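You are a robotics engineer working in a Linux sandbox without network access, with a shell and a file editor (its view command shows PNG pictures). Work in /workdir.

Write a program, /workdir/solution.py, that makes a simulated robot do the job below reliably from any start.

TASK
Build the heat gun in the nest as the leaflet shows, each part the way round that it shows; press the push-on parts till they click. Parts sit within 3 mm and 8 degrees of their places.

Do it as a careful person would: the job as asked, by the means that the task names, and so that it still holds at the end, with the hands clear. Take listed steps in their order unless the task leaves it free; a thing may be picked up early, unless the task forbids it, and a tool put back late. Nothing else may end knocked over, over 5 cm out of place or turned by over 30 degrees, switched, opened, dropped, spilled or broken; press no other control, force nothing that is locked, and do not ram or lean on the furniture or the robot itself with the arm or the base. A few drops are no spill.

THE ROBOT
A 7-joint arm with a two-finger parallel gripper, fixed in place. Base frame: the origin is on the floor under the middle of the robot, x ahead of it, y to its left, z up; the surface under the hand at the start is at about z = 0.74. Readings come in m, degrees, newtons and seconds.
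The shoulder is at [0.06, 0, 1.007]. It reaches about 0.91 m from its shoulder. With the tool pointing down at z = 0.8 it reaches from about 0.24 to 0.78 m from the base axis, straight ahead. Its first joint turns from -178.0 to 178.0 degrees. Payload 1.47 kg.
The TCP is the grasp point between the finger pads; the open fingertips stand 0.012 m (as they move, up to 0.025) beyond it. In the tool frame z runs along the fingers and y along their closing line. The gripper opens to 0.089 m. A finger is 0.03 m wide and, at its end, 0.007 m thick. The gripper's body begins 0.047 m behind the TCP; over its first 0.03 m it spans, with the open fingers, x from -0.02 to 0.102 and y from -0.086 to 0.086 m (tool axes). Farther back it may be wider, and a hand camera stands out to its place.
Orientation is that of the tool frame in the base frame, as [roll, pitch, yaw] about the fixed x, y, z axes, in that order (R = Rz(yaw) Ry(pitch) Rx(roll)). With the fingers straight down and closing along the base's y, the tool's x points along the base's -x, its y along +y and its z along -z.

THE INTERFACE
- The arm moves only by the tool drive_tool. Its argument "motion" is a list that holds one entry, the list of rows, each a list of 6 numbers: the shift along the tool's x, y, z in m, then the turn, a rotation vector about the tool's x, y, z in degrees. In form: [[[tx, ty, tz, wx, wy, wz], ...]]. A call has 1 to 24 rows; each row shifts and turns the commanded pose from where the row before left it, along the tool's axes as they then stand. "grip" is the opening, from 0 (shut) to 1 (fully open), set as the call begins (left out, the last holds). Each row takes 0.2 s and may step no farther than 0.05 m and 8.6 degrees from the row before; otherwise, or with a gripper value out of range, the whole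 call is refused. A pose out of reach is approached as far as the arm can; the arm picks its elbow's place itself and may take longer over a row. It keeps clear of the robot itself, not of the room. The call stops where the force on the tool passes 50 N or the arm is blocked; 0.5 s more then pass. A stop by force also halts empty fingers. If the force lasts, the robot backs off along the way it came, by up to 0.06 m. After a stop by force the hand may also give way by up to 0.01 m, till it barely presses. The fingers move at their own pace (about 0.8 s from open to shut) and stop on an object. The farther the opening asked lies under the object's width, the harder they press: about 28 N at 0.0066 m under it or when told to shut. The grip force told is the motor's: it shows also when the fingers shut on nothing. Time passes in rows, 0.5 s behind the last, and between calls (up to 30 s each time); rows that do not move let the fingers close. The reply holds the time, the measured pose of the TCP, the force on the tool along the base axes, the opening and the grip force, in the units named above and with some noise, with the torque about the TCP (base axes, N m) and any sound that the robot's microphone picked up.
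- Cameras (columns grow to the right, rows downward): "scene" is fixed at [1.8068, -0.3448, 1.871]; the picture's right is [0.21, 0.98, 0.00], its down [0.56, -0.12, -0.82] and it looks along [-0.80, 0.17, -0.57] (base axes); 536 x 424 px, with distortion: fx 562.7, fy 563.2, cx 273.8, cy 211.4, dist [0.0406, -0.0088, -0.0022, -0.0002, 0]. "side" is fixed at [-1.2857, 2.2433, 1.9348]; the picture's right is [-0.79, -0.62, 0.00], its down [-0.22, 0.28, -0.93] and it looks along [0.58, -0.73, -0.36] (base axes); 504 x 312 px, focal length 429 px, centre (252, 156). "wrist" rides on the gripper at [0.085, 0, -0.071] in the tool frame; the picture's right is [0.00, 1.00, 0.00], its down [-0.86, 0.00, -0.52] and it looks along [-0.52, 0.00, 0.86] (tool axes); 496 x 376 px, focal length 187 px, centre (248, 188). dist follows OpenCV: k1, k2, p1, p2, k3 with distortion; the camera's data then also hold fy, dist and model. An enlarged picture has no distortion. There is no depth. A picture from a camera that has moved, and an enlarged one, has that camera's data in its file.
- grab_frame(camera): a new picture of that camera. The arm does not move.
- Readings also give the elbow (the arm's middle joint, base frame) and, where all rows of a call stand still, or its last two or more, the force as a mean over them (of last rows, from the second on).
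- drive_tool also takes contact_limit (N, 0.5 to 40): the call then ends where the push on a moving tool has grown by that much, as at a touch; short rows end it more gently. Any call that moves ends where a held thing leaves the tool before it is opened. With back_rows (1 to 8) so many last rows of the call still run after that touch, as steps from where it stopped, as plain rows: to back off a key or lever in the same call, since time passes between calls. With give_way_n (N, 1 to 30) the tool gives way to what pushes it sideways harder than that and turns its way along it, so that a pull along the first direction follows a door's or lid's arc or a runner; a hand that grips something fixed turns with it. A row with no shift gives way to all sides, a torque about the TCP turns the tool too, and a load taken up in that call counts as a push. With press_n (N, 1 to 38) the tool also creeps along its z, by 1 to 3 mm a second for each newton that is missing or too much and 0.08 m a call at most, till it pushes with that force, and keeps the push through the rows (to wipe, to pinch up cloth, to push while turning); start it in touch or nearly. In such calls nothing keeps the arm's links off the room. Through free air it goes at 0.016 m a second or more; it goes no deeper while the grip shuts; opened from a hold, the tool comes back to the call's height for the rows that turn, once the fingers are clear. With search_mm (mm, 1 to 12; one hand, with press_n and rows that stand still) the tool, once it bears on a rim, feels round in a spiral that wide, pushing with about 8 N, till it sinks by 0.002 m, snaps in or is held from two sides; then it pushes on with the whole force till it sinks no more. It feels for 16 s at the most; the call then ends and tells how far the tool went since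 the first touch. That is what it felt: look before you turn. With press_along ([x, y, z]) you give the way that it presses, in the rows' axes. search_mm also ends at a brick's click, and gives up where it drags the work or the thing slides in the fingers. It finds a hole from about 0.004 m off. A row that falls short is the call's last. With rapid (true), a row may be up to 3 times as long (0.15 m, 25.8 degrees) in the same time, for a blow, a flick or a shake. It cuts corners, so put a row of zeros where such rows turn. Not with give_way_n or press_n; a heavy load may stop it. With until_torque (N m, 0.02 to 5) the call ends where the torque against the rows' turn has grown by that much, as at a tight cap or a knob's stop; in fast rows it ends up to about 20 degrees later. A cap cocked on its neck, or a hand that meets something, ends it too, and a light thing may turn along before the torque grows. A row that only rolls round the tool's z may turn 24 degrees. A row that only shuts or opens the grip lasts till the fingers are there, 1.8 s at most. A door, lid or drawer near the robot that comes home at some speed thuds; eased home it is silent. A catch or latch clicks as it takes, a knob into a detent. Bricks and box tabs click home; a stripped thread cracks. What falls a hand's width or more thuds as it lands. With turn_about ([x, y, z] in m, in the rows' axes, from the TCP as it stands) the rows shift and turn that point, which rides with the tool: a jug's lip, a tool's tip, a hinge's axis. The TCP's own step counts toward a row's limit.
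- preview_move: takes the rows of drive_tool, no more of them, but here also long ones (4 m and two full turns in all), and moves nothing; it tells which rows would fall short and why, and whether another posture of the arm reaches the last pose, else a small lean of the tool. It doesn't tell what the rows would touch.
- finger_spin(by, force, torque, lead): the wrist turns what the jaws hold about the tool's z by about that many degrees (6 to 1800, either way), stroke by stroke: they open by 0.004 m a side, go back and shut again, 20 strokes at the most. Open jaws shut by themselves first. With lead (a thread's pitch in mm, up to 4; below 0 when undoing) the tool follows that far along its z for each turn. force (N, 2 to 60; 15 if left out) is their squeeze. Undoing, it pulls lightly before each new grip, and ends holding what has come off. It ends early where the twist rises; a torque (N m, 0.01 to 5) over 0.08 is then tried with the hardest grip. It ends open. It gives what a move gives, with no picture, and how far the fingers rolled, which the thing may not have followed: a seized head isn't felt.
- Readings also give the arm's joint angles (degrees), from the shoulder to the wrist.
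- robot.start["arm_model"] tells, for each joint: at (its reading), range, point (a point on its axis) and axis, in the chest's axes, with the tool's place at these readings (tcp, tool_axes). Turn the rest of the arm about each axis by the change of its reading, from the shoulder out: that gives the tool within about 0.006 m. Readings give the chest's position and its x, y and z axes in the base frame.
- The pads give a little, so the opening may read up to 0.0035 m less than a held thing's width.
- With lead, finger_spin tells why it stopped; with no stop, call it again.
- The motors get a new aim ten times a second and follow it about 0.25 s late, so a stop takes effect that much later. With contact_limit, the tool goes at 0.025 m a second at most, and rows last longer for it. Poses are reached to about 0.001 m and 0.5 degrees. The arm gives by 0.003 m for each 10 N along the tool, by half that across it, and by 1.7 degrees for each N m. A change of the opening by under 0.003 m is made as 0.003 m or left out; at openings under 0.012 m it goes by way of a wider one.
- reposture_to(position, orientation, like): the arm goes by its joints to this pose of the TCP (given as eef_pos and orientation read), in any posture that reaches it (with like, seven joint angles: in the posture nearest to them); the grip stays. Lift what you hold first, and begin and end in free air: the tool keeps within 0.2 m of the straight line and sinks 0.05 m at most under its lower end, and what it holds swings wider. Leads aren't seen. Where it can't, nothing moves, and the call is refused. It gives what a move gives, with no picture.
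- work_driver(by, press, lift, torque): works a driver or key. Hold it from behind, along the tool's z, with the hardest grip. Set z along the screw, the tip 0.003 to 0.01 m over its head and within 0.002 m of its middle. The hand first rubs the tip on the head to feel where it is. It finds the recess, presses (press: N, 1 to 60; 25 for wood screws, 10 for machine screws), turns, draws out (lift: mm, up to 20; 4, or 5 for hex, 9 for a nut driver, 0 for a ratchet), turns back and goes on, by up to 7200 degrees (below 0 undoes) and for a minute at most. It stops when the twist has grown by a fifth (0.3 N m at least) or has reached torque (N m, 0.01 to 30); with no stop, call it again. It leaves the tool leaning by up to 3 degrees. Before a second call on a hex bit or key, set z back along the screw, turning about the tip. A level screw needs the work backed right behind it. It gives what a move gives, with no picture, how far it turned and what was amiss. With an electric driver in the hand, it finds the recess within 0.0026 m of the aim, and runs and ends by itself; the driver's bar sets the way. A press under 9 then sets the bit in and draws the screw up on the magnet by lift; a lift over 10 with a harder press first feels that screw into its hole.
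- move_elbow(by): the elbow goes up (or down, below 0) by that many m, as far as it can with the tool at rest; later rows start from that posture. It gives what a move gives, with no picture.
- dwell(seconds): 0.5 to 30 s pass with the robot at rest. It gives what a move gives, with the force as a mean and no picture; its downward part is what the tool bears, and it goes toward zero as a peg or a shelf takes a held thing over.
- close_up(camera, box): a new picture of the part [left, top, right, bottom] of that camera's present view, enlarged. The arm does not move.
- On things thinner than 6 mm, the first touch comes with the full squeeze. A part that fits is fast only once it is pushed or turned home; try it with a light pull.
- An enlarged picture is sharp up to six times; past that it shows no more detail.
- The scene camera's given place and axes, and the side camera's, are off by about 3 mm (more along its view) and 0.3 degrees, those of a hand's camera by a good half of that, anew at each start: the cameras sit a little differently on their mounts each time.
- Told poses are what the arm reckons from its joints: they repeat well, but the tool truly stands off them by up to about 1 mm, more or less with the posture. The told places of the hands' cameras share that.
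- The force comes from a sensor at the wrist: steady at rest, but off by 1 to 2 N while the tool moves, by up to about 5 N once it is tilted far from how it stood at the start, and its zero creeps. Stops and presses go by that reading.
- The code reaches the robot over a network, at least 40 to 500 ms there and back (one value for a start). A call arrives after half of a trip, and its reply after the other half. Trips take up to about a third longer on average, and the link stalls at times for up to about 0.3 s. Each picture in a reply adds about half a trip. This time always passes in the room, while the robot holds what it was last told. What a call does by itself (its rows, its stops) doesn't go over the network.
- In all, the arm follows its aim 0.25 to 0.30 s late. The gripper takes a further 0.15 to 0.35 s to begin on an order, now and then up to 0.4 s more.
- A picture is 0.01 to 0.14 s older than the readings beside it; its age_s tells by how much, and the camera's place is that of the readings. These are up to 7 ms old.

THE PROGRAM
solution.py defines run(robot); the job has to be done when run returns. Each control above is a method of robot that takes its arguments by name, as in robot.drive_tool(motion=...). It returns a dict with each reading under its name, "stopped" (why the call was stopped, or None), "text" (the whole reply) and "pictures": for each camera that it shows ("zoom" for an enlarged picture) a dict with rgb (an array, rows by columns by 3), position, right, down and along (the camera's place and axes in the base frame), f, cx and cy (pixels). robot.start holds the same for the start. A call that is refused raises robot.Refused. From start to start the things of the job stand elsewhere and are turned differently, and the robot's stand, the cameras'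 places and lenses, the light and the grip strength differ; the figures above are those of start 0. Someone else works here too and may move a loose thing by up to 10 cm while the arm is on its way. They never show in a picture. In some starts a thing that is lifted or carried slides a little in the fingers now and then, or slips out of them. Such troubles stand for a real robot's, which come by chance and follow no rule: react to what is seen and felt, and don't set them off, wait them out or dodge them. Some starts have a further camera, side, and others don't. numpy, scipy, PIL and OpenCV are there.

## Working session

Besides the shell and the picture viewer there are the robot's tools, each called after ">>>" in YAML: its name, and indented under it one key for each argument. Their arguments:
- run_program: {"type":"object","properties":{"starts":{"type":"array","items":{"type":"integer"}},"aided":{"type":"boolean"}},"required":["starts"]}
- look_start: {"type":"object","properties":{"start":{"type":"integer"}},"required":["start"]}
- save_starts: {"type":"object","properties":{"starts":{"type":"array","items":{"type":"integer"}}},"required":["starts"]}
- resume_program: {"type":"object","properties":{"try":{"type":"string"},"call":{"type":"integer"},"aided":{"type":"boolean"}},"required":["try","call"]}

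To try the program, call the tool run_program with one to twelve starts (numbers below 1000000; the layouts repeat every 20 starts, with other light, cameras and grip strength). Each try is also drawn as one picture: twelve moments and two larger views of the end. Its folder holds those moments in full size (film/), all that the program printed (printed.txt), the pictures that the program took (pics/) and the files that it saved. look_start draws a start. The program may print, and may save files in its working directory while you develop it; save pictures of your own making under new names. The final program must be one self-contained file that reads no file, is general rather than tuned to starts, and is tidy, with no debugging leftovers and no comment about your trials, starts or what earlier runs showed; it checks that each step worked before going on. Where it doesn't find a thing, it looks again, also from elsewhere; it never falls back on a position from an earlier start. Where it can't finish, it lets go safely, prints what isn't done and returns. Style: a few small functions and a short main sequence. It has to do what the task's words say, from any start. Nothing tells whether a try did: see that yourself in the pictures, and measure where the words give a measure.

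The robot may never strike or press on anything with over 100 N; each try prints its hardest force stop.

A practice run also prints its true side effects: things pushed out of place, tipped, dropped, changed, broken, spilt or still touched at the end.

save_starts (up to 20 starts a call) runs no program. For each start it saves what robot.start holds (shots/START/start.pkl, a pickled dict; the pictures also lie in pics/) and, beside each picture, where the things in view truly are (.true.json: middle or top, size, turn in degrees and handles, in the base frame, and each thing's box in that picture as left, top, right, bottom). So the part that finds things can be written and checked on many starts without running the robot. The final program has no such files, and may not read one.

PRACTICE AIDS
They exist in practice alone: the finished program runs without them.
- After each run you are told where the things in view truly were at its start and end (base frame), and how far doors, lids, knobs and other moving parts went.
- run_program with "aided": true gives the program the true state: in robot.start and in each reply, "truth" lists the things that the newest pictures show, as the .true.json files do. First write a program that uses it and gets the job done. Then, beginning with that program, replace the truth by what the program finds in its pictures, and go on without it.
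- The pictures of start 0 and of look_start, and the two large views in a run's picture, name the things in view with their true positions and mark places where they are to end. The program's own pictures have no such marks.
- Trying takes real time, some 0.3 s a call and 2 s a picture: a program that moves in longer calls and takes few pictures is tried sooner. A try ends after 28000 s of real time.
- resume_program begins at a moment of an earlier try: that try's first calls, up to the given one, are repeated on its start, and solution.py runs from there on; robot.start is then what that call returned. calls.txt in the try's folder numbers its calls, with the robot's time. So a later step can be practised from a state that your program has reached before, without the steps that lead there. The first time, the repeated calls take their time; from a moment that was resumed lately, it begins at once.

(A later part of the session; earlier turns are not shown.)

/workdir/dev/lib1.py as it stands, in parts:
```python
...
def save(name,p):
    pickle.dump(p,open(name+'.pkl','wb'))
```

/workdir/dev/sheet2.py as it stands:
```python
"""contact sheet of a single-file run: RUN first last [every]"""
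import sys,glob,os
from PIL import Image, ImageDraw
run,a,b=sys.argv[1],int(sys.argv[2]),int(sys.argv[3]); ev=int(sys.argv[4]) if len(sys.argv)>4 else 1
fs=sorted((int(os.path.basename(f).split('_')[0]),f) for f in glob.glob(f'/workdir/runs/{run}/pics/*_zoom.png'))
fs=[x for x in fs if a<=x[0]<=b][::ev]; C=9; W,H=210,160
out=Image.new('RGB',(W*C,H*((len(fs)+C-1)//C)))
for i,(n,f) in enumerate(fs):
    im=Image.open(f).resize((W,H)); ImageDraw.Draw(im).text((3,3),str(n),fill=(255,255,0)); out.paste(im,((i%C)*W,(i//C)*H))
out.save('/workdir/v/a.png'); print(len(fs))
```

View /workdir/v/a.png

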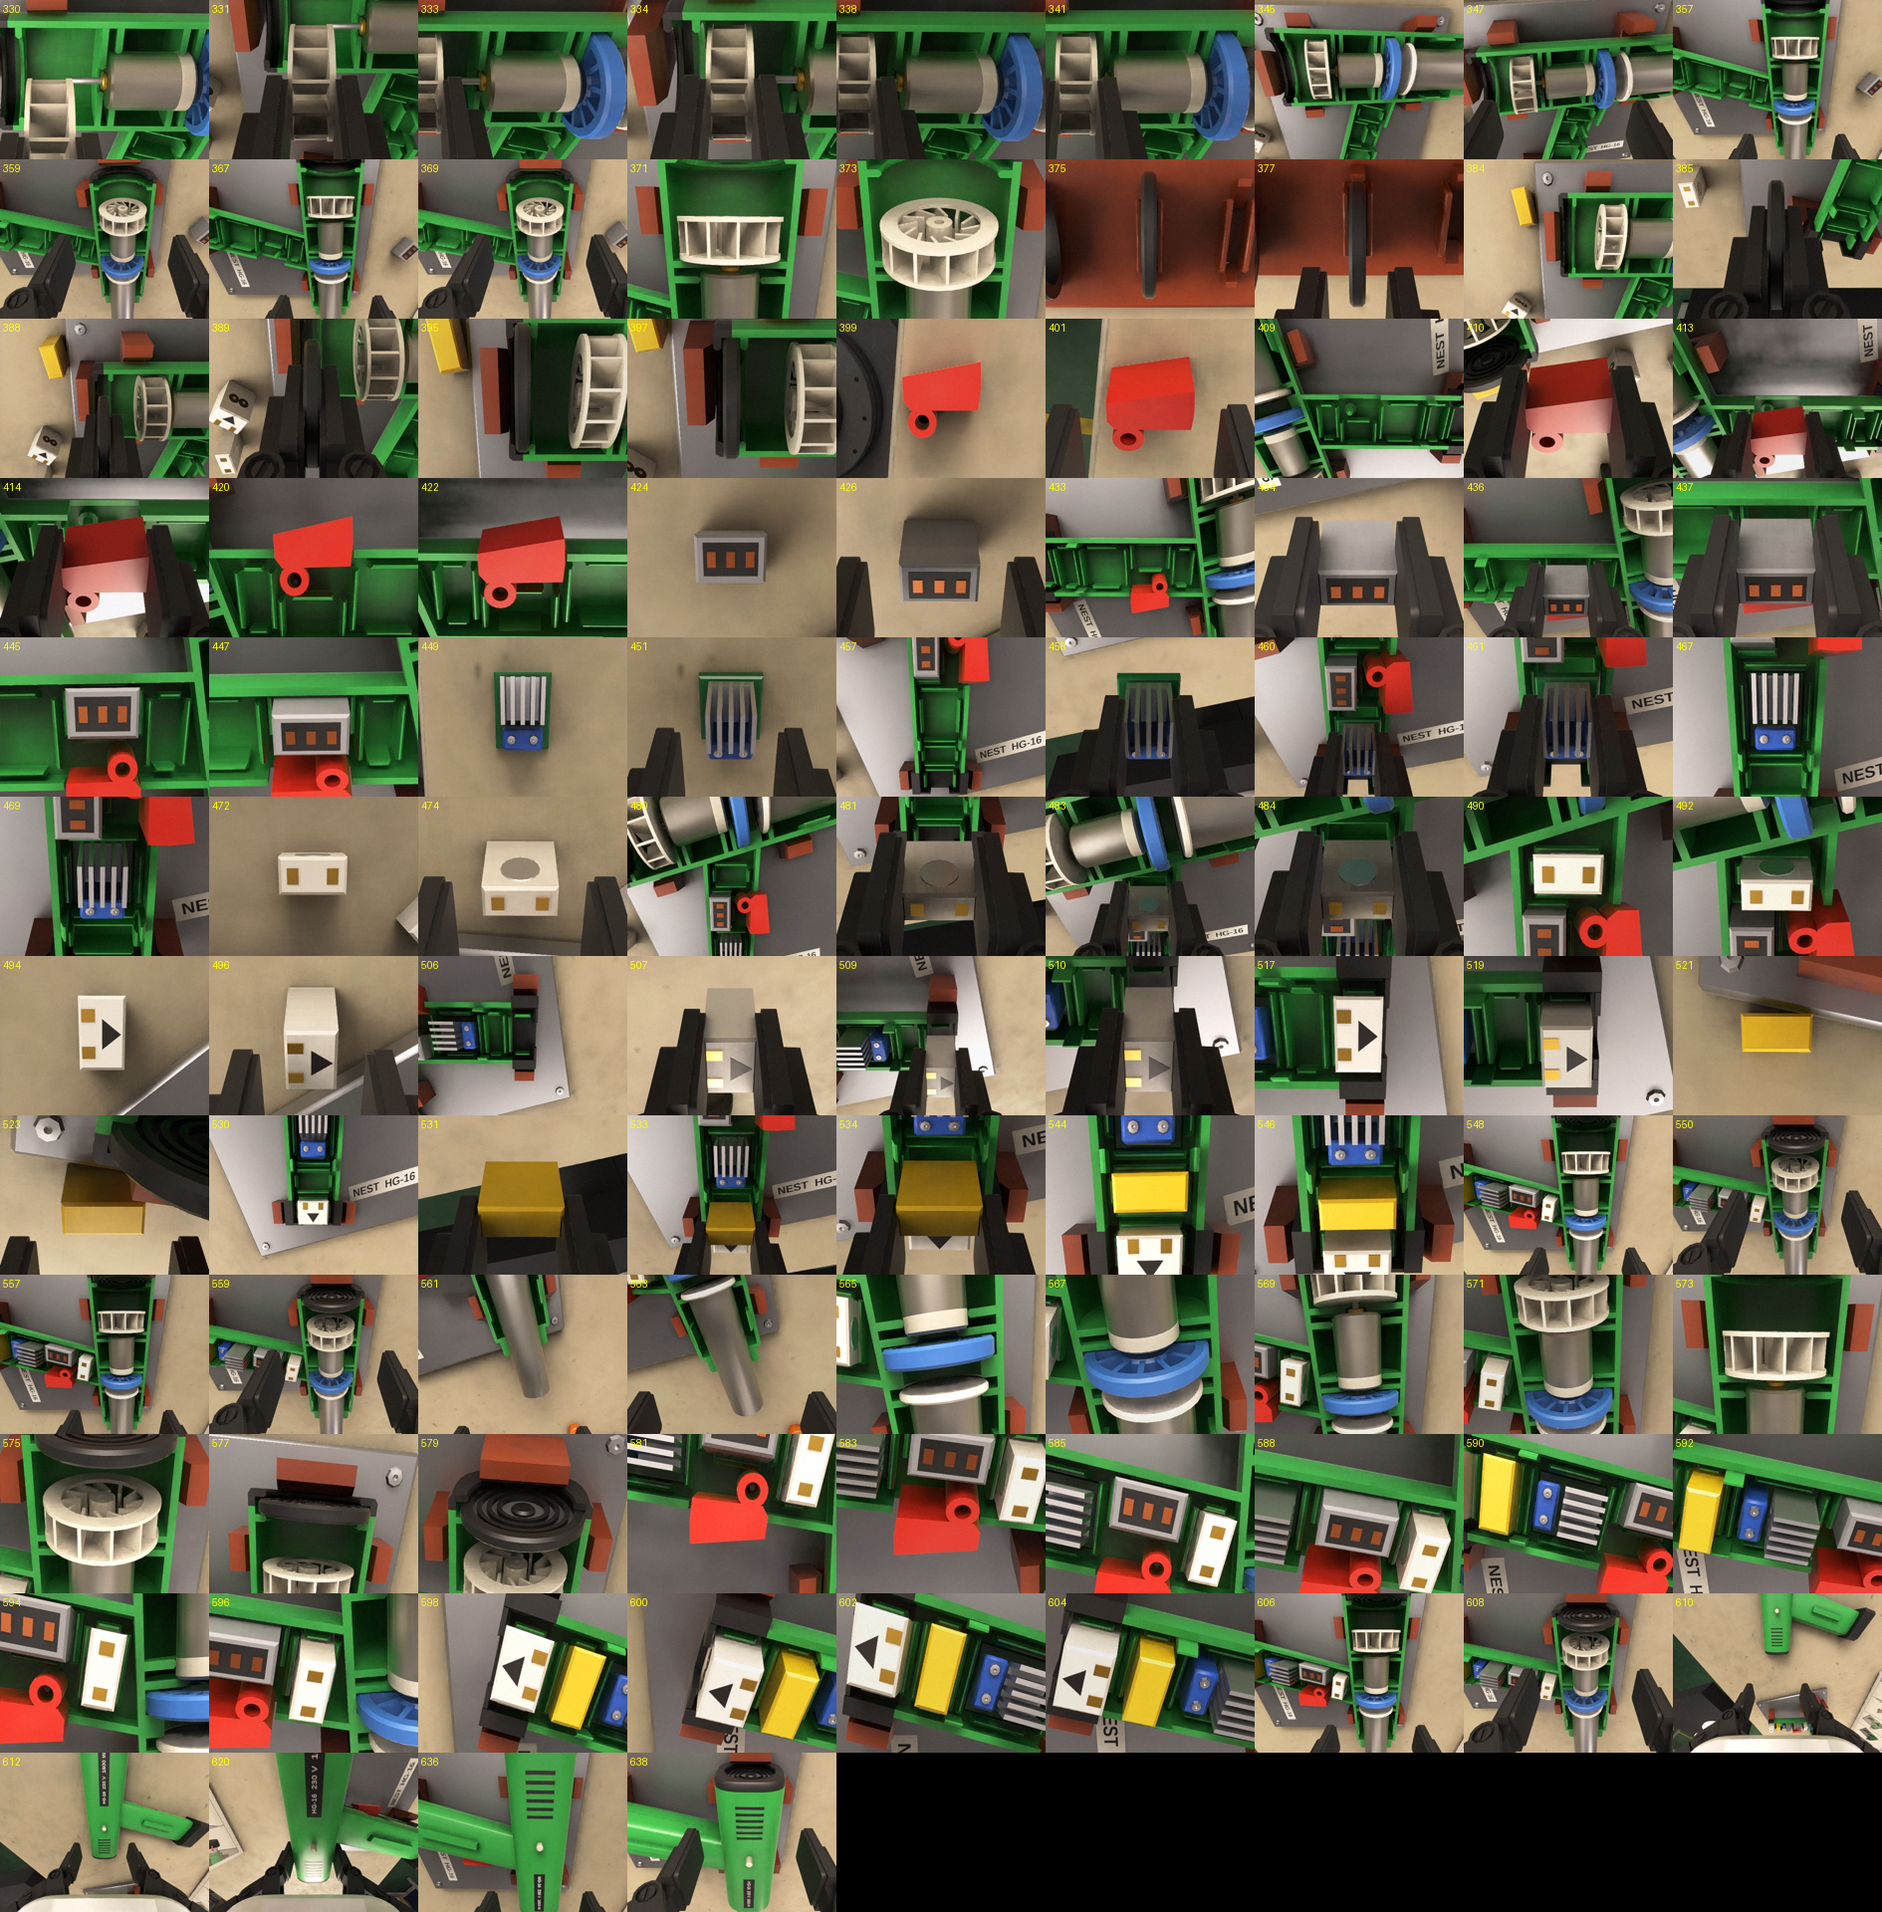

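```bash
cd /workdir; cat > dev/sheet3.py <<'EOF'
"""last look into the open housing for each run: RUN..."""
import sys,glob,os
import numpy as np, cv2
from PIL import Image, ImageDraw
W,H=230,174; runs=sys.argv[1:]; pick=[-23,-19,-16,-13,-9,-7,-5,-3]
out=Image.new('RGB',(W*len(pick),H*len(runs)))
for r,run in enumerate(runs):
    fs=sorted((int(os.path.basename(f).split('_')[0]),f) for f in glob.glob(f'/workdir/runs/{run}/pics/*_zoom.png'))
    last=0
    for i,(n,f) in enumerate(fs):
        h=cv2.cvtColor(np.array(Image.open(f).convert('RGB')),cv2.COLOR_RGB2HSV)
        y=((h[...,0]>18)&(h[...,0]<35)&(h[...,1]>150)&(h[...,2]>110)).mean()
        g=((h[...,0]>45)&(h[...,0]<85)&(h[...,1]>110)).mean()
        if y>0.025 and g>0.15: last=i
    for c,k in enumerate(pick):
        n,f=fs[last+k+3]
        im=Image.open(f).resize((W,H)); ImageDraw.Draw(im).text((3,3),f'{run[-3:]} {n}',fill=(255,255,0)); out.paste(im,(c*W,r*H))
out.save('/workdir/v/b.png')
EOF
python dev/sheet3.py 058_start107 058_start108 058_start110 058_start111 058_start112 058_start115 058_start122; python dev/sheet2.py 058_start109 639 900 1; tail -125 runs/058_start109/calls.txt | awk '{printf "%s:%s:%s ", $1,$2,substr($4,1,1)}'
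```

```text
44
615:1466.9:d 616:1468.3:d 617:1469.7:d 618:1470.9:d 619:1473.5:d 620:1473.6:c 621:1475.7:d 622:1475.8:c 623:1481.8:d 624:1481.9:c 625:1484.2:d 626:1484.4:c 627:1486.7:d 628:1488.0:d 629:1491.2:d 630:1493.1:d 631:1498.8:d 632:1504.4:d 633:1508.4:d 634:1508.5:c 635:1511.9:d 636:1512.0:c 637:1512.2:c 638:1516.6:d 639:1517.4:c 640:1521.4:d 641:1522.6:d 642:1526.2:d 643:1527.6:d 644:1529.0:d 645:1530.4:d 646:1531.5:d 647:1534.3:d 648:1534.4:c 649:1536.5:d 650:1536.6:c 651:1544.8:d 652:1544.9:c 653:1547.4:d 654:1547.5:c 655:1549.0:d 656:1550.2:d 657:1551.5:d 658:1553.1:d 659:1554.9:d 660:1560.6:d 661:1563.4:d 662:1563.5:c 663:1563.7:c 664:1566.5:d 665:1566.5:c 666:1567.0:c 667:1568.4:d 668:1569.6:d 669:1570.8:d 670:1573.3:d 671:1574.7:d 672:1576.1:d 673:1577.5:d 674:1579.1:d 675:1580.0:d 676:1583.1:d 677:1583.2:c 678:1585.2:d 679:1585.3:c 680:1591.5:d 681:1591.6:c 682:1594.3:d 683:1594.4:c 684:1597.1:d 685:1598.3:d 686:1599.5:d 687:1600.7:d 688:1602.7:d 689:1608.5:d 690:1613.9:d 691:1617.1:d 692:1617.2:c 693:1617.4:c 694:1621.1:d 695:1621.2:c 696:1621.5:c 697:1622.9:d 698:1624.1:d 699:1625.3:d 700:1627.1:d 701:1628.5:d 702:1630.0:d 703:1631.4:d 704:1632.8:d 705:1633.6:d 706:1636.7:d 707:1636.8:c 708:1639.1:d 709:1639.2:c 710:1642.2:d 711:1642.3:c 712:1644.3:d 713:1644.4:c 714:1648.0:d 715:1649.7:d 716:1650.5:d 717:1651.7:d 718:1652.7:d 719:1655.2:d 720:1655.3:c 721:1657.4:d 722:1657.5:c 723:1661.0:d 724:1661.1:c 725:1663.2:d 726:1663.3:c 727:1665.8:d 728:1665.9:c 729:1668.1:d 730:1668.2:c 731:1671.3:d 732:1671.4:c 733:1673.5:d 734:1673.6:c 735:1676.0:d 736:1676.0:c 737:1678.3:d 738:1678.5:c 739:1679.8:d 
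```

View /workdir/v/b.png

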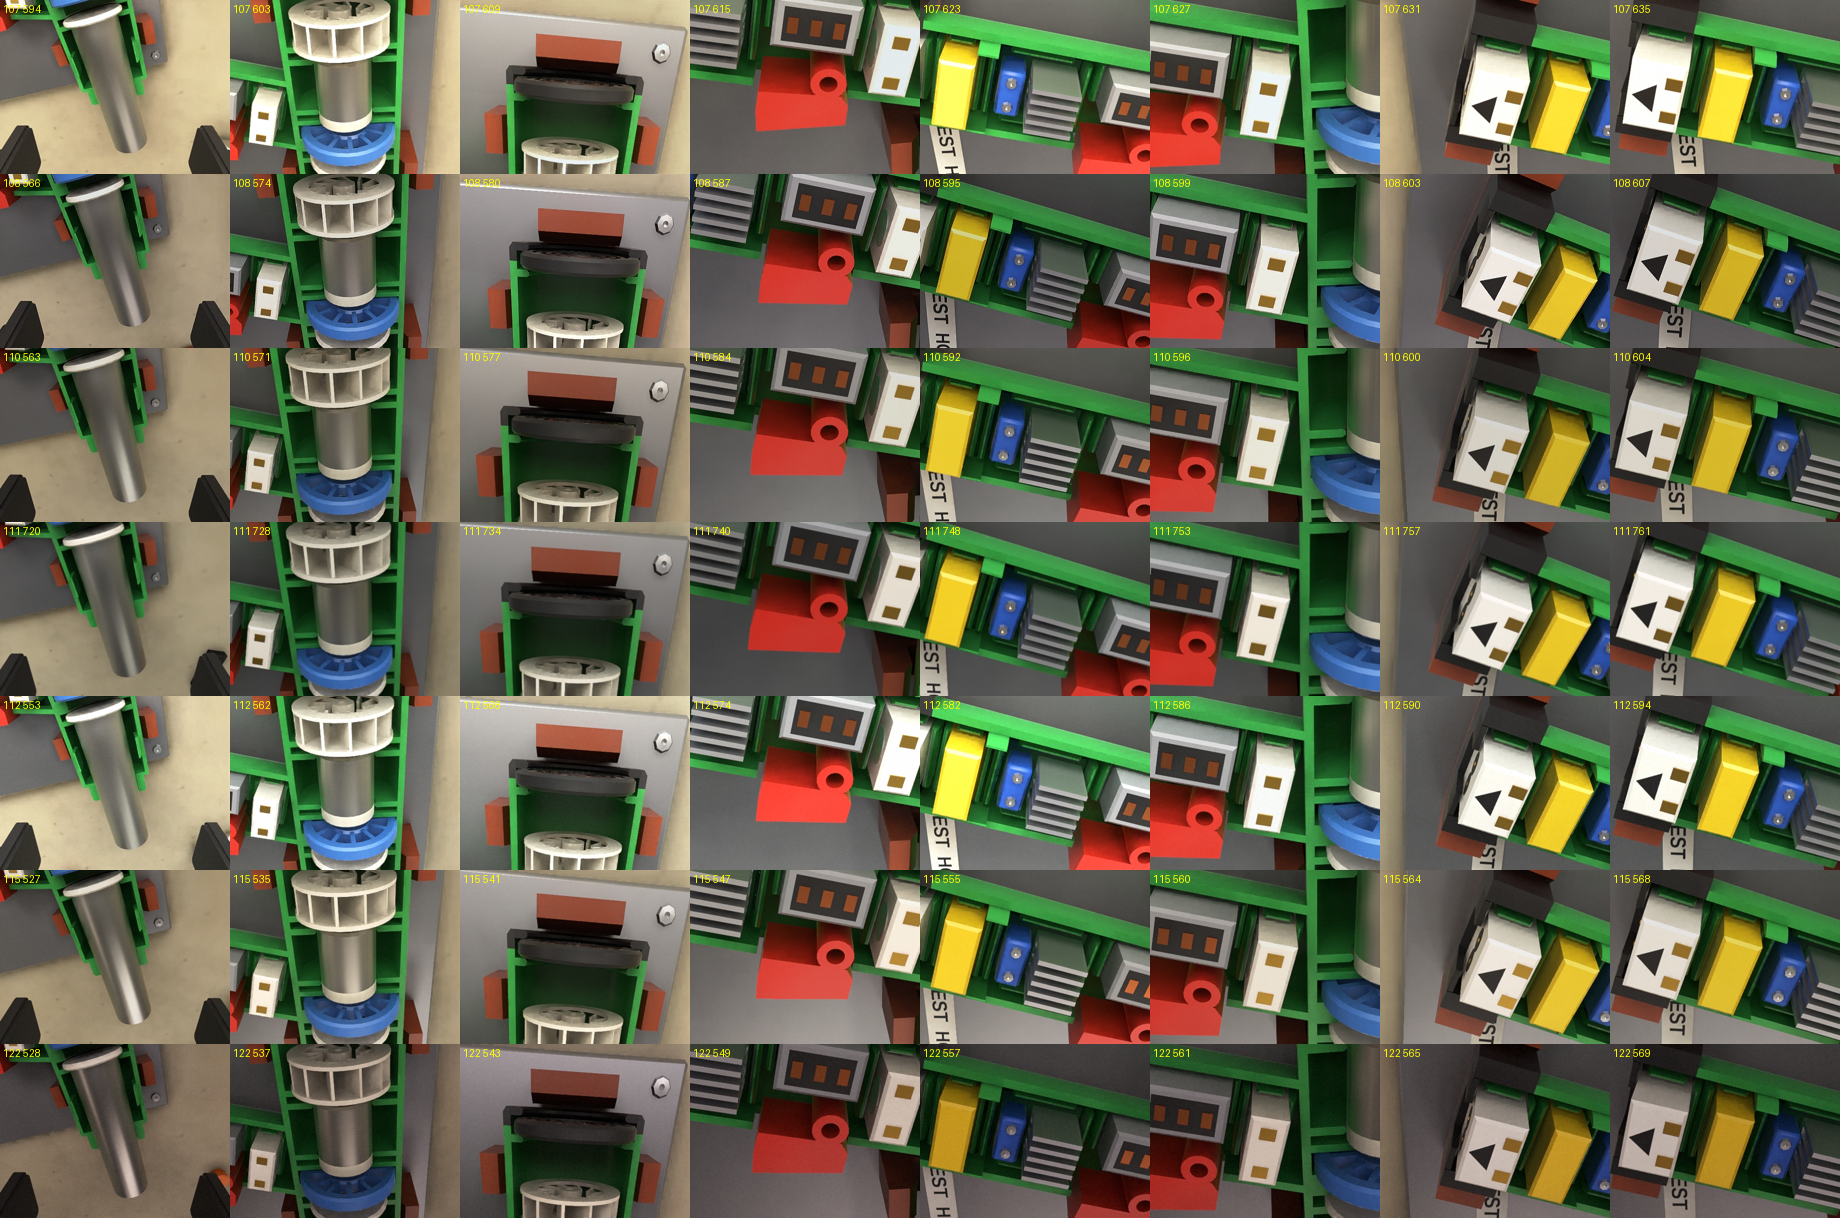

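View /workdir/v/a.png

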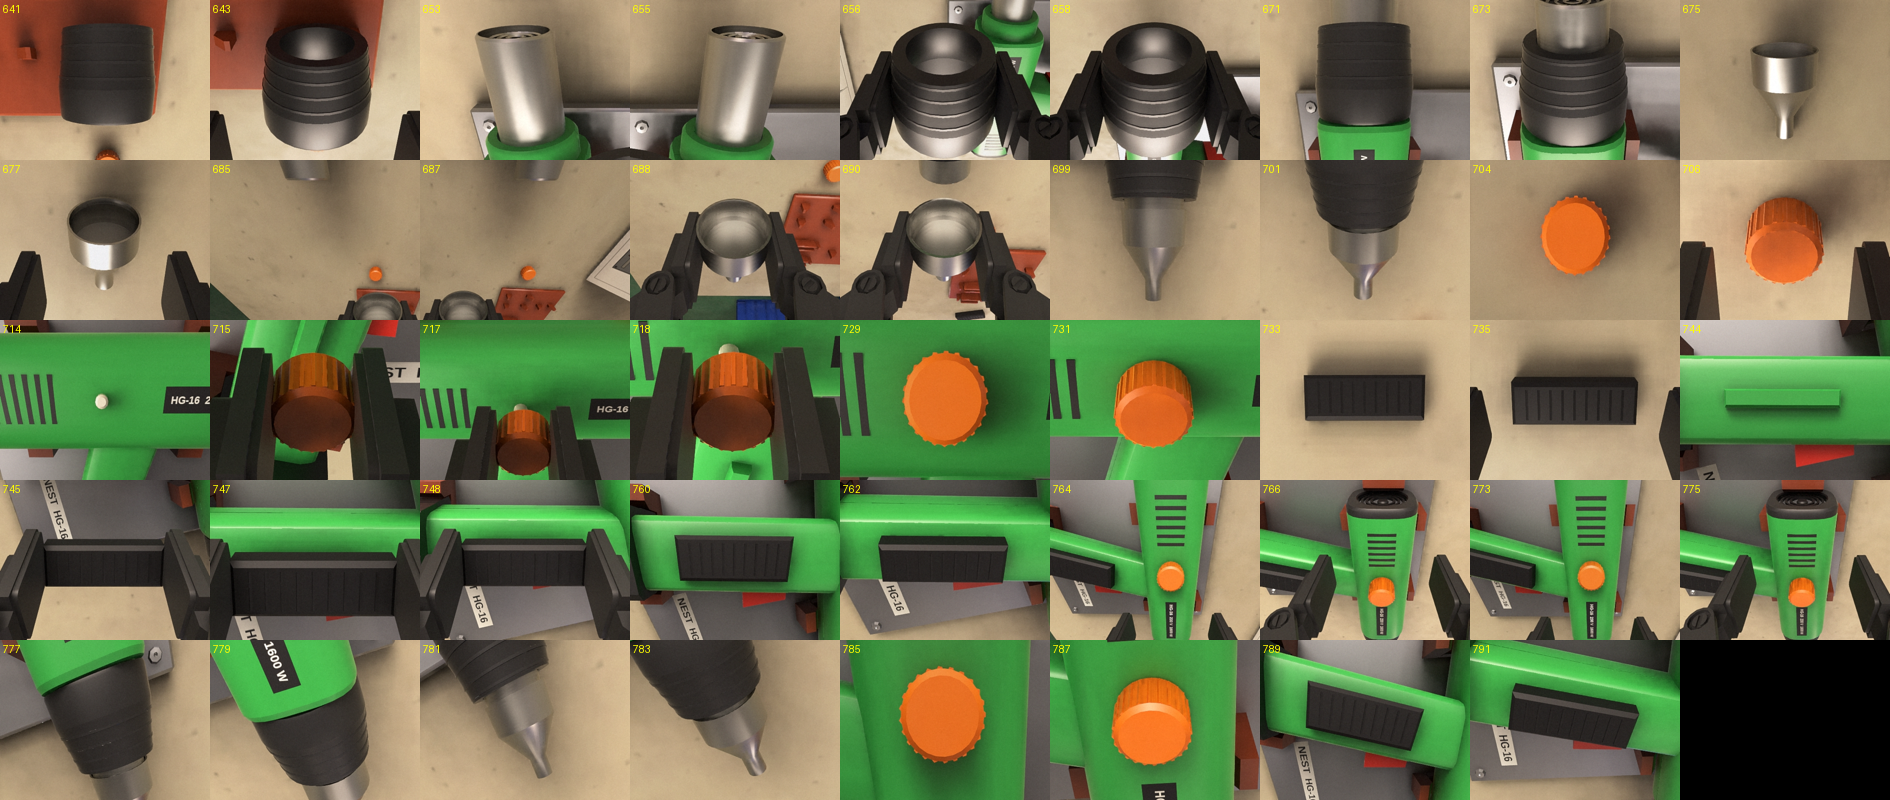

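>>> run_program:
  starts: [114,116,117,118,119,120,121,123]

```text
start 114: the program ran to its end; ended at 2162 s after 1136 calls; force stops 0; side effects: none; picture: runs/059_start114/film.png
truly, at the start (base frame, m): lower housing half middle [0.582, -0.239, 0.758], turned 1.0 degrees; heater cartridge middle [0.668, -0.445, 0.772], turned 14.0 degrees; fan motor middle [0.416, -0.304, 0.767], turned 49.0 degrees; ceramic cutout middle [0.425, 0.132, 0.754], turned -63.0 degrees; trigger switch middle [0.437, 0.34, 0.754], turned -7.0 degrees; speed board middle [0.675, 0.006, 0.754], turned 178.0 degrees; block capacitor middle [0.339, -0.164, 0.754], turned 129.0 degrees; mains inlet middle [0.537, 0.133, 0.755], turned -129.0 degrees; trigger middle [0.627, 0.139, 0.751], turned -24.0 degrees; fan wheel middle [0.464, -0.507, 0.748], turned -169.0 degrees; upper housing half middle [0.588, 0.33, 0.759], turned -172.0 degrees; heat shield middle [0.589, -0.42, 0.778], turned -70.0 degrees; spot nozzle middle [0.456, -0.413, 0.755], turned -75.0 degrees; grip pad middle [0.397, -0.413, 0.745], turned 5.0 degrees
truly, at the end (base frame, m): lower housing half middle [0.494, -0.045, 0.783], turned -90.0 degrees; fan motor middle [0.565, -0.014, 0.793], turned 0.0 degrees; ceramic cutout middle [0.523, -0.036, 0.792], turned -105.0 degrees; trigger switch middle [0.5, -0.021, 0.792], turned 75.0 degrees; speed board middle [0.462, -0.019, 0.792], turned -105.0 degrees; block capacitor middle [0.434, -0.011, 0.792], turned 75.0 degrees; mains inlet middle [0.413, -0.006, 0.793], turned -105.0 degrees; trigger middle [0.493, -0.046, 0.793], turned -103.0 degrees; fan wheel middle [0.565, 0.01, 0.793], turned 0.0 degrees; upper housing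 half middle [0.494, -0.045, 0.813], turned -90.0 degrees; heat shield middle [0.565, -0.147, 0.793], turned 51.0 degrees; spot nozzle middle [0.565, -0.2, 0.792], turned 0.0 degrees; grip pad middle [0.476, -0.023, 0.819], turned 90.0 degrees; heat knob middle [0.564, -0.026, 0.83], turned 128.0 degrees; leaflet middle [0.857, 0.014, 0.873], turned -100.0 degrees
Mishap with the fan wheel: the wheel does not go on.
Mishap with the fan wheel: the motor is not where it was.
Mishap with the lower half: the lower half is not where it was.

start 116: the program ran to its end; ended at 1450 s after 727 calls; force stops 0; side effects: none; picture: runs/059_start116/film.png
truly, at the start (base frame, m): lower housing half middle [0.372, -0.125, 0.758], turned -96.0 degrees; air grille middle [0.629, -0.262, 0.774], turned -25.0 degrees; vane ring middle [0.609, -0.302, 0.774], turned -28.0 degrees; heater cartridge middle [0.696, -0.277, 0.772], turned -32.0 degrees; fan motor middle [0.285, -0.272, 0.767], turned 9.0 degrees; ceramic cutout middle [0.377, 0.297, 0.754], turned 59.0 degrees; trigger switch middle [0.312, 0.359, 0.754], turned 132.0 degrees; speed board middle [0.573, 0.295, 0.754], turned 112.0 degrees; block capacitor middle [0.475, 0.558, 0.754], turned 105.0 degrees; mains inlet middle [0.62, 0.103, 0.755], turned 144.0 degrees; trigger middle [0.26, 0.124, 0.751], turned -40.0 degrees; fan wheel middle [0.539, -0.073, 0.748], turned -145.0 degrees; upper housing half middle [0.485, 0.424, 0.759], turned -90.0 degrees; heat shield middle [0.659, -0.202, 0.778], turned -116.0 degrees; spot nozzle middle [0.477, -0.281, 0.755], turned -67.0 degrees; grip pad middle [0.324, -0.348, 0.745], turned -108.0 degrees
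truly, at the end (base frame, m): lower housing half middle [0.444, 0.105, 0.783], turned -90.0 degrees; air grille middle [0.516, 0.193, 0.793], turned 180.0 degrees; trigger middle [0.442, 0.104, 0.793], turned -104.0 degrees; upper housing half middle [0.444, 0.105, 0.813], turned -90.0 degrees; heat shield middle [0.514, 0.002, 0.793], turned 46.0 degrees; spot nozzle middle [0.514, -0.05, 0.792], turned 0.0 degrees; grip pad middle [0.427, 0.127, 0.819], turned -91.0 degrees; heat knob middle [0.515, 0.124, 0.83], turned 116.0 degrees; leaflet middle [0.793, 0.159, 0.873], turned -91.0 degrees
Mishap with the knob: the knob is not where it was.

start 117: the program ran to its end; ended at 1546 s after 691 calls; force stops 0; side effects: none; picture: runs/059_start117/film.png
truly, at the start (base frame, m): lower housing half middle [0.416, -0.12, 0.758], turned -92.0 degrees; air grille middle [0.63, -0.32, 0.774], turned 10.0 degrees; vane ring middle [0.637, -0.363, 0.774], turned 6.0 degrees; heater cartridge middle [0.693, -0.294, 0.772], turned 3.0 degrees; fan motor middle [0.67, 0.072, 0.767], turned 52.0 degrees; ceramic cutout middle [0.329, 0.309, 0.754], turned 172.0 degrees; trigger switch middle [0.395, 0.399, 0.754], turned -75.0 degrees; speed board middle [0.327, 0.042, 0.754], turned -155.0 degrees; block capacitor middle [0.392, 0.451, 0.754], turned -127.0 degrees; mains inlet middle [0.475, 0.274, 0.755], turned 112.0 degrees; trigger middle [0.679, 0.168, 0.751], turned -27.0 degrees; fan wheel middle [0.394, -0.397, 0.748], turned 121.0 degrees; upper housing half middle [0.575, 0.463, 0.759], turned 140.0 degrees; heat shield middle [0.621, -0.253, 0.778], turned -81.0 degrees; spot nozzle middle [0.435, -0.325, 0.755], turned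 21.0 degrees; grip pad middle [0.512, -0.433, 0.745], turned -164.0 degrees
truly, at the end (base frame, m): lower housing half middle [0.494, 0.104, 0.783], turned -90.0 degrees; air grille middle [0.564, 0.192, 0.793], turned -3.0 degrees; trigger middle [0.493, 0.103, 0.793], turned -103.0 degrees; upper housing half middle [0.494, 0.104, 0.813], turned -90.0 degrees; heat shield middle [0.564, 0.001, 0.793], turned 136.0 degrees; spot nozzle middle [0.564, -0.052, 0.792], turned -1.0 degrees; grip pad middle [0.477, 0.126, 0.819], turned -90.0 degrees; heat knob middle [0.565, 0.123, 0.83], turned 114.0 degrees; leaflet middle [0.853, 0.052, 0.873], turned -81.0 degrees

start 118: the program ran to its end; ended at 1612 s after 726 calls; force stops 0; side effects: none; picture: runs/059_start118/film.png
truly, at the start (base frame, m): lower housing half middle [0.402, -0.16, 0.758], turned -88.0 degrees; air grille middle [0.612, -0.322, 0.774], turned 14.0 degrees; vane ring middle [0.621, -0.365, 0.774], turned 11.0 degrees; heater cartridge middle [0.672, -0.291, 0.772], turned 7.0 degrees; fan motor middle [0.624, -0.04, 0.767], turned -5.0 degrees; ceramic cutout middle [0.391, 0.287, 0.754], turned 101.0 degrees; trigger switch middle [0.38, 0.212, 0.754], turned 102.0 degrees; speed board middle [0.612, 0.174, 0.754], turned 164.0 degrees; block capacitor middle [0.501, 0.255, 0.754], turned -179.0 degrees; mains inlet middle [0.318, 0.376, 0.755], turned -174.0 degrees; trigger middle [0.308, -0.02, 0.751], turned -78.0 degrees; fan wheel middle [0.303, -0.331, 0.748], turned 24.0 degrees; upper housing half middle [0.565, 0.411, 0.759], turned 160.0 degrees; heat shield middle [0.597, -0.257, 0.778], turned -77.0 degrees; spot nozzle middle [0.436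, -0.36, 0.755], turned 174.0 degrees; grip pad middle [0.337, -0.453, 0.745], turned 44.0 degrees
truly, at the end (base frame, m): lower housing half middle [0.444, 0.054, 0.783], turned -90.0 degrees; air grille middle [0.514, 0.142, 0.793], turned -5.0 degrees; heater cartridge middle [0.515, -0.028, 0.794], turned 172.0 degrees; trigger middle [0.443, 0.053, 0.793], turned -102.0 degrees; upper housing half middle [0.444, 0.054, 0.813], turned -90.0 degrees; heat shield middle [0.515, -0.048, 0.793], turned 151.0 degrees; spot nozzle middle [0.515, -0.101, 0.792], turned 0.0 degrees; grip pad middle [0.427, 0.076, 0.819], turned 90.0 degrees; heat knob middle [0.515, 0.074, 0.83], turned 128.0 degrees; leaflet middle [0.789, 0.05, 0.873], turned -86.0 degrees

start 119: the program ran to its end; ended at 1636 s after 703 calls; force stops 0; side effects: none; picture: runs/059_start119/film.png
truly, at the start (base frame, m): lower housing half middle [0.467, -0.098, 0.758], turned -91.0 degrees; air grille middle [0.648, -0.291, 0.774], turned 1.0 degrees; vane ring middle [0.648, -0.335, 0.774], turned -2.0 degrees; heater cartridge middle [0.714, -0.274, 0.772], turned -5.0 degrees; fan motor middle [0.847, -0.172, 0.767], turned -49.0 degrees; ceramic cutout middle [0.448, 0.299, 0.754], turned -7.0 degrees; trigger switch middle [0.418, 0.456, 0.754], turned -24.0 degrees; speed board middle [0.705, 0.24, 0.754], turned -116.0 degrees; block capacitor middle [0.495, 0.436, 0.754], turned 41.0 degrees; mains inlet middle [0.618, 0.273, 0.755], turned -164.0 degrees; trigger middle [0.507, 0.328, 0.751], turned -131.0 degrees; fan wheel middle [0.668, -0.054, 0.748], turned -136.0 degrees; upper housing half middle [0.714, 0.484, 0.759], turned 96.0 degrees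; heat shield middle [0.648, -0.224, 0.778], turned -90.0 degrees; spot nozzle middle [0.546, -0.343, 0.755], turned 133.0 degrees; grip pad middle [0.425, -0.302, 0.745], turned -111.0 degrees
truly, at the end (base frame, m): lower housing half middle [0.544, 0.104, 0.783], turned -90.0 degrees; trigger middle [0.542, 0.104, 0.793], turned -106.0 degrees; upper housing half middle [0.544, 0.104, 0.813], turned -90.0 degrees; heat shield middle [0.614, 0.001, 0.793], turned 126.0 degrees; spot nozzle middle [0.614, -0.052, 0.792], turned 0.0 degrees; grip pad middle [0.526, 0.126, 0.819], turned -90.0 degrees; heat knob middle [0.614, 0.123, 0.83], turned -112.0 degrees; leaflet middle [0.864, 0.092, 0.873], turned -84.0 degrees

start 120: the program ran to its end; ended at 1403 s after 699 calls; force stops 0; side effects: none; picture: runs/059_start120/film.png
truly, at the start (base frame, m): lower housing half middle [0.522, -0.114, 0.758], turned 105.0 degrees; air grille middle [0.54, -0.386, 0.774], turned 5.0 degrees; vane ring middle [0.543, -0.43, 0.774], turned 2.0 degrees; heater cartridge middle [0.605, -0.365, 0.772], turned -2.0 degrees; fan motor middle [0.318, -0.278, 0.767], turned 133.0 degrees; ceramic cutout middle [0.484, 0.225, 0.754], turned 78.0 degrees; trigger switch middle [0.373, 0.495, 0.754], turned -2.0 degrees; speed board middle [0.299, 0.216, 0.754], turned 143.0 degrees; block capacitor middle [0.276, 0.432, 0.754], turned -7.0 degrees; mains inlet middle [0.441, 0.203, 0.755], turned 95.0 degrees; trigger middle [0.284, 0.05, 0.751], turned 57.0 degrees; fan wheel middle [0.318, -0.189, 0.748], turned -149.0 degrees; upper housing half middle [0.538, 0.389, 0.759], turned 109.0 degrees; heat shield middle [0.536, -0.319,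 0.778], turned -86.0 degrees; spot nozzle middle [0.446, -0.515, 0.755], turned -49.0 degrees; grip pad middle [0.399, -0.366, 0.745], turned -49.0 degrees
truly, at the end (base frame, m): lower housing half middle [0.444, 0.054, 0.783], turned -90.0 degrees; heater cartridge middle [0.515, -0.027, 0.794], turned 5.0 degrees; trigger middle [0.443, 0.054, 0.793], turned -103.0 degrees; upper housing half middle [0.444, 0.054, 0.813], turned -90.0 degrees; heat shield middle [0.515, -0.048, 0.793], turned 51.0 degrees; spot nozzle middle [0.515, -0.101, 0.792], turned 0.0 degrees; grip pad middle [0.427, 0.076, 0.819], turned 90.0 degrees; heat knob middle [0.515, 0.074, 0.83], turned -143.0 degrees; leaflet middle [0.795, -0.025, 0.873], turned -87.0 degrees

start 121: the program ran to its end; ended at 1487 s after 716 calls; force stops 0; side effects: none; picture: runs/059_start121/film.png
truly, at the start (base frame, m): lower housing half middle [0.343, -0.052, 0.758], turned 2.0 degrees; air grille middle [0.502, -0.233, 0.774], turned -3.0 degrees; vane ring middle [0.498, -0.277, 0.774], turned -6.0 degrees; heater cartridge middle [0.569, -0.222, 0.772], turned -10.0 degrees; fan motor middle [0.517, -0.395, 0.767], turned -123.0 degrees; ceramic cutout middle [0.292, 0.25, 0.754], turned -164.0 degrees; trigger switch middle [0.402, 0.446, 0.754], turned 118.0 degrees; speed board middle [0.368, 0.319, 0.754], turned -145.0 degrees; block capacitor middle [0.317, 0.549, 0.754], turned -23.0 degrees; mains inlet middle [0.553, 0.042, 0.755], turned -36.0 degrees; trigger middle [0.663, 0.333, 0.751], turned 5.0 degrees; fan wheel middle [0.702, -0.223, 0.748], turned -158.0 degrees; upper housing half middle [0.614, 0.534, 0.759], turned -1.0 degrees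; heat shield middle [0.507, -0.166, 0.778], turned -94.0 degrees; spot nozzle middle [0.54, -0.074, 0.755], turned -149.0 degrees; grip pad middle [0.366, -0.376, 0.745], turned -153.0 degrees
truly, at the end (base frame, m): lower housing half middle [0.445, 0.155, 0.783], turned -90.0 degrees; air grille middle [0.516, 0.243, 0.793], turned -178.0 degrees; heater cartridge middle [0.516, 0.073, 0.794], turned 173.0 degrees; trigger middle [0.444, 0.154, 0.793], turned -101.0 degrees; upper housing half middle [0.445, 0.155, 0.813], turned -90.0 degrees; heat shield middle [0.516, 0.052, 0.793], turned 102.0 degrees; spot nozzle middle [0.516, 0.0, 0.792], turned 0.0 degrees; grip pad middle [0.427, 0.177, 0.819], turned -90.0 degrees; heat knob middle [0.516, 0.174, 0.83], turned 8.0 degrees; leaflet middle [0.822, 0.16, 0.873], turned -91.0 degrees; parts rest middle [0.531, -0.221, 0.751], turned -95.0 degrees

start 123: the program ran to its end; ended at 1387 s after 734 calls; force stops 0; side effects: none; picture: runs/059_start123/film.png
truly, at the start (base frame, m): lower housing half middle [0.38, -0.175, 0.758], turned -96.0 degrees; air grille middle [0.595, -0.38, 0.774], turned 8.0 degrees; vane ring middle [0.6, -0.424, 0.774], turned 5.0 degrees; heater cartridge middle [0.659, -0.356, 0.772], turned 1.0 degrees; fan motor middle [0.543, -0.118, 0.767], turned -39.0 degrees; ceramic cutout middle [0.377, 0.445, 0.754], turned -146.0 degrees; trigger switch middle [0.439, 0.53, 0.754], turned -33.0 degrees; speed board middle [0.384, 0.389, 0.754], turned -167.0 degrees; block capacitor middle [0.281, 0.085, 0.754], turned 23.0 degrees; mains inlet middle [0.619, 0.163, 0.755], turned 0.0 degrees; trigger middle [0.3, 0.341, 0.751], turned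 -59.0 degrees; fan wheel middle [0.474, -0.403, 0.748], turned -13.0 degrees; upper housing half middle [0.552, 0.329, 0.759], turned -91.0 degrees; heat shield middle [0.588, -0.314, 0.778], turned -83.0 degrees; spot nozzle middle [0.338, -0.465, 0.755], turned -47.0 degrees; grip pad middle [0.321, -0.351, 0.745], turned 50.0 degrees
truly, at the end (base frame, m): lower housing half middle [0.445, 0.054, 0.783], turned -90.0 degrees; air grille middle [0.515, 0.142, 0.793], turned 0.0 degrees; vane ring middle [0.517, 0.051, 0.793], turned -180.0 degrees; heater cartridge middle [0.516, -0.027, 0.794], turned 8.0 degrees; fan motor middle [0.516, 0.086, 0.794], turned -180.0 degrees; ceramic cutout middle [0.474, 0.064, 0.792], turned 75.0 degrees; trigger switch middle [0.451, 0.078, 0.792], turned 76.0 degrees; speed board middle [0.414, 0.08, 0.792], turned -105.0 degrees; block capacitor middle [0.385, 0.088, 0.792], turned 76.0 degrees; mains inlet middle [0.364, 0.094, 0.793], turned -105.0 degrees; trigger middle [0.444, 0.054, 0.793], turned -106.0 degrees; fan wheel middle [0.516, 0.11, 0.794], turned 0.0 degrees; upper housing half middle [0.445, 0.054, 0.813], turned -90.0 degrees; heat shield middle [0.516, -0.048, 0.793], turned 45.0 degrees; spot nozzle middle [0.516, -0.101, 0.792], turned -1.0 degrees; grip pad middle [0.428, 0.076, 0.819], turned 90.0 degrees
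```

```bash
cd /workdir; cmp solution.py dev/final_058.py && echo same; python dev/sheet3.py 059_start114 059_start116 059_start117 059_start118 059_start119 059_start120 059_start121 059_start123; python dev/sheet2.py 059_start114 250 760 2
```

```text
same
106
```

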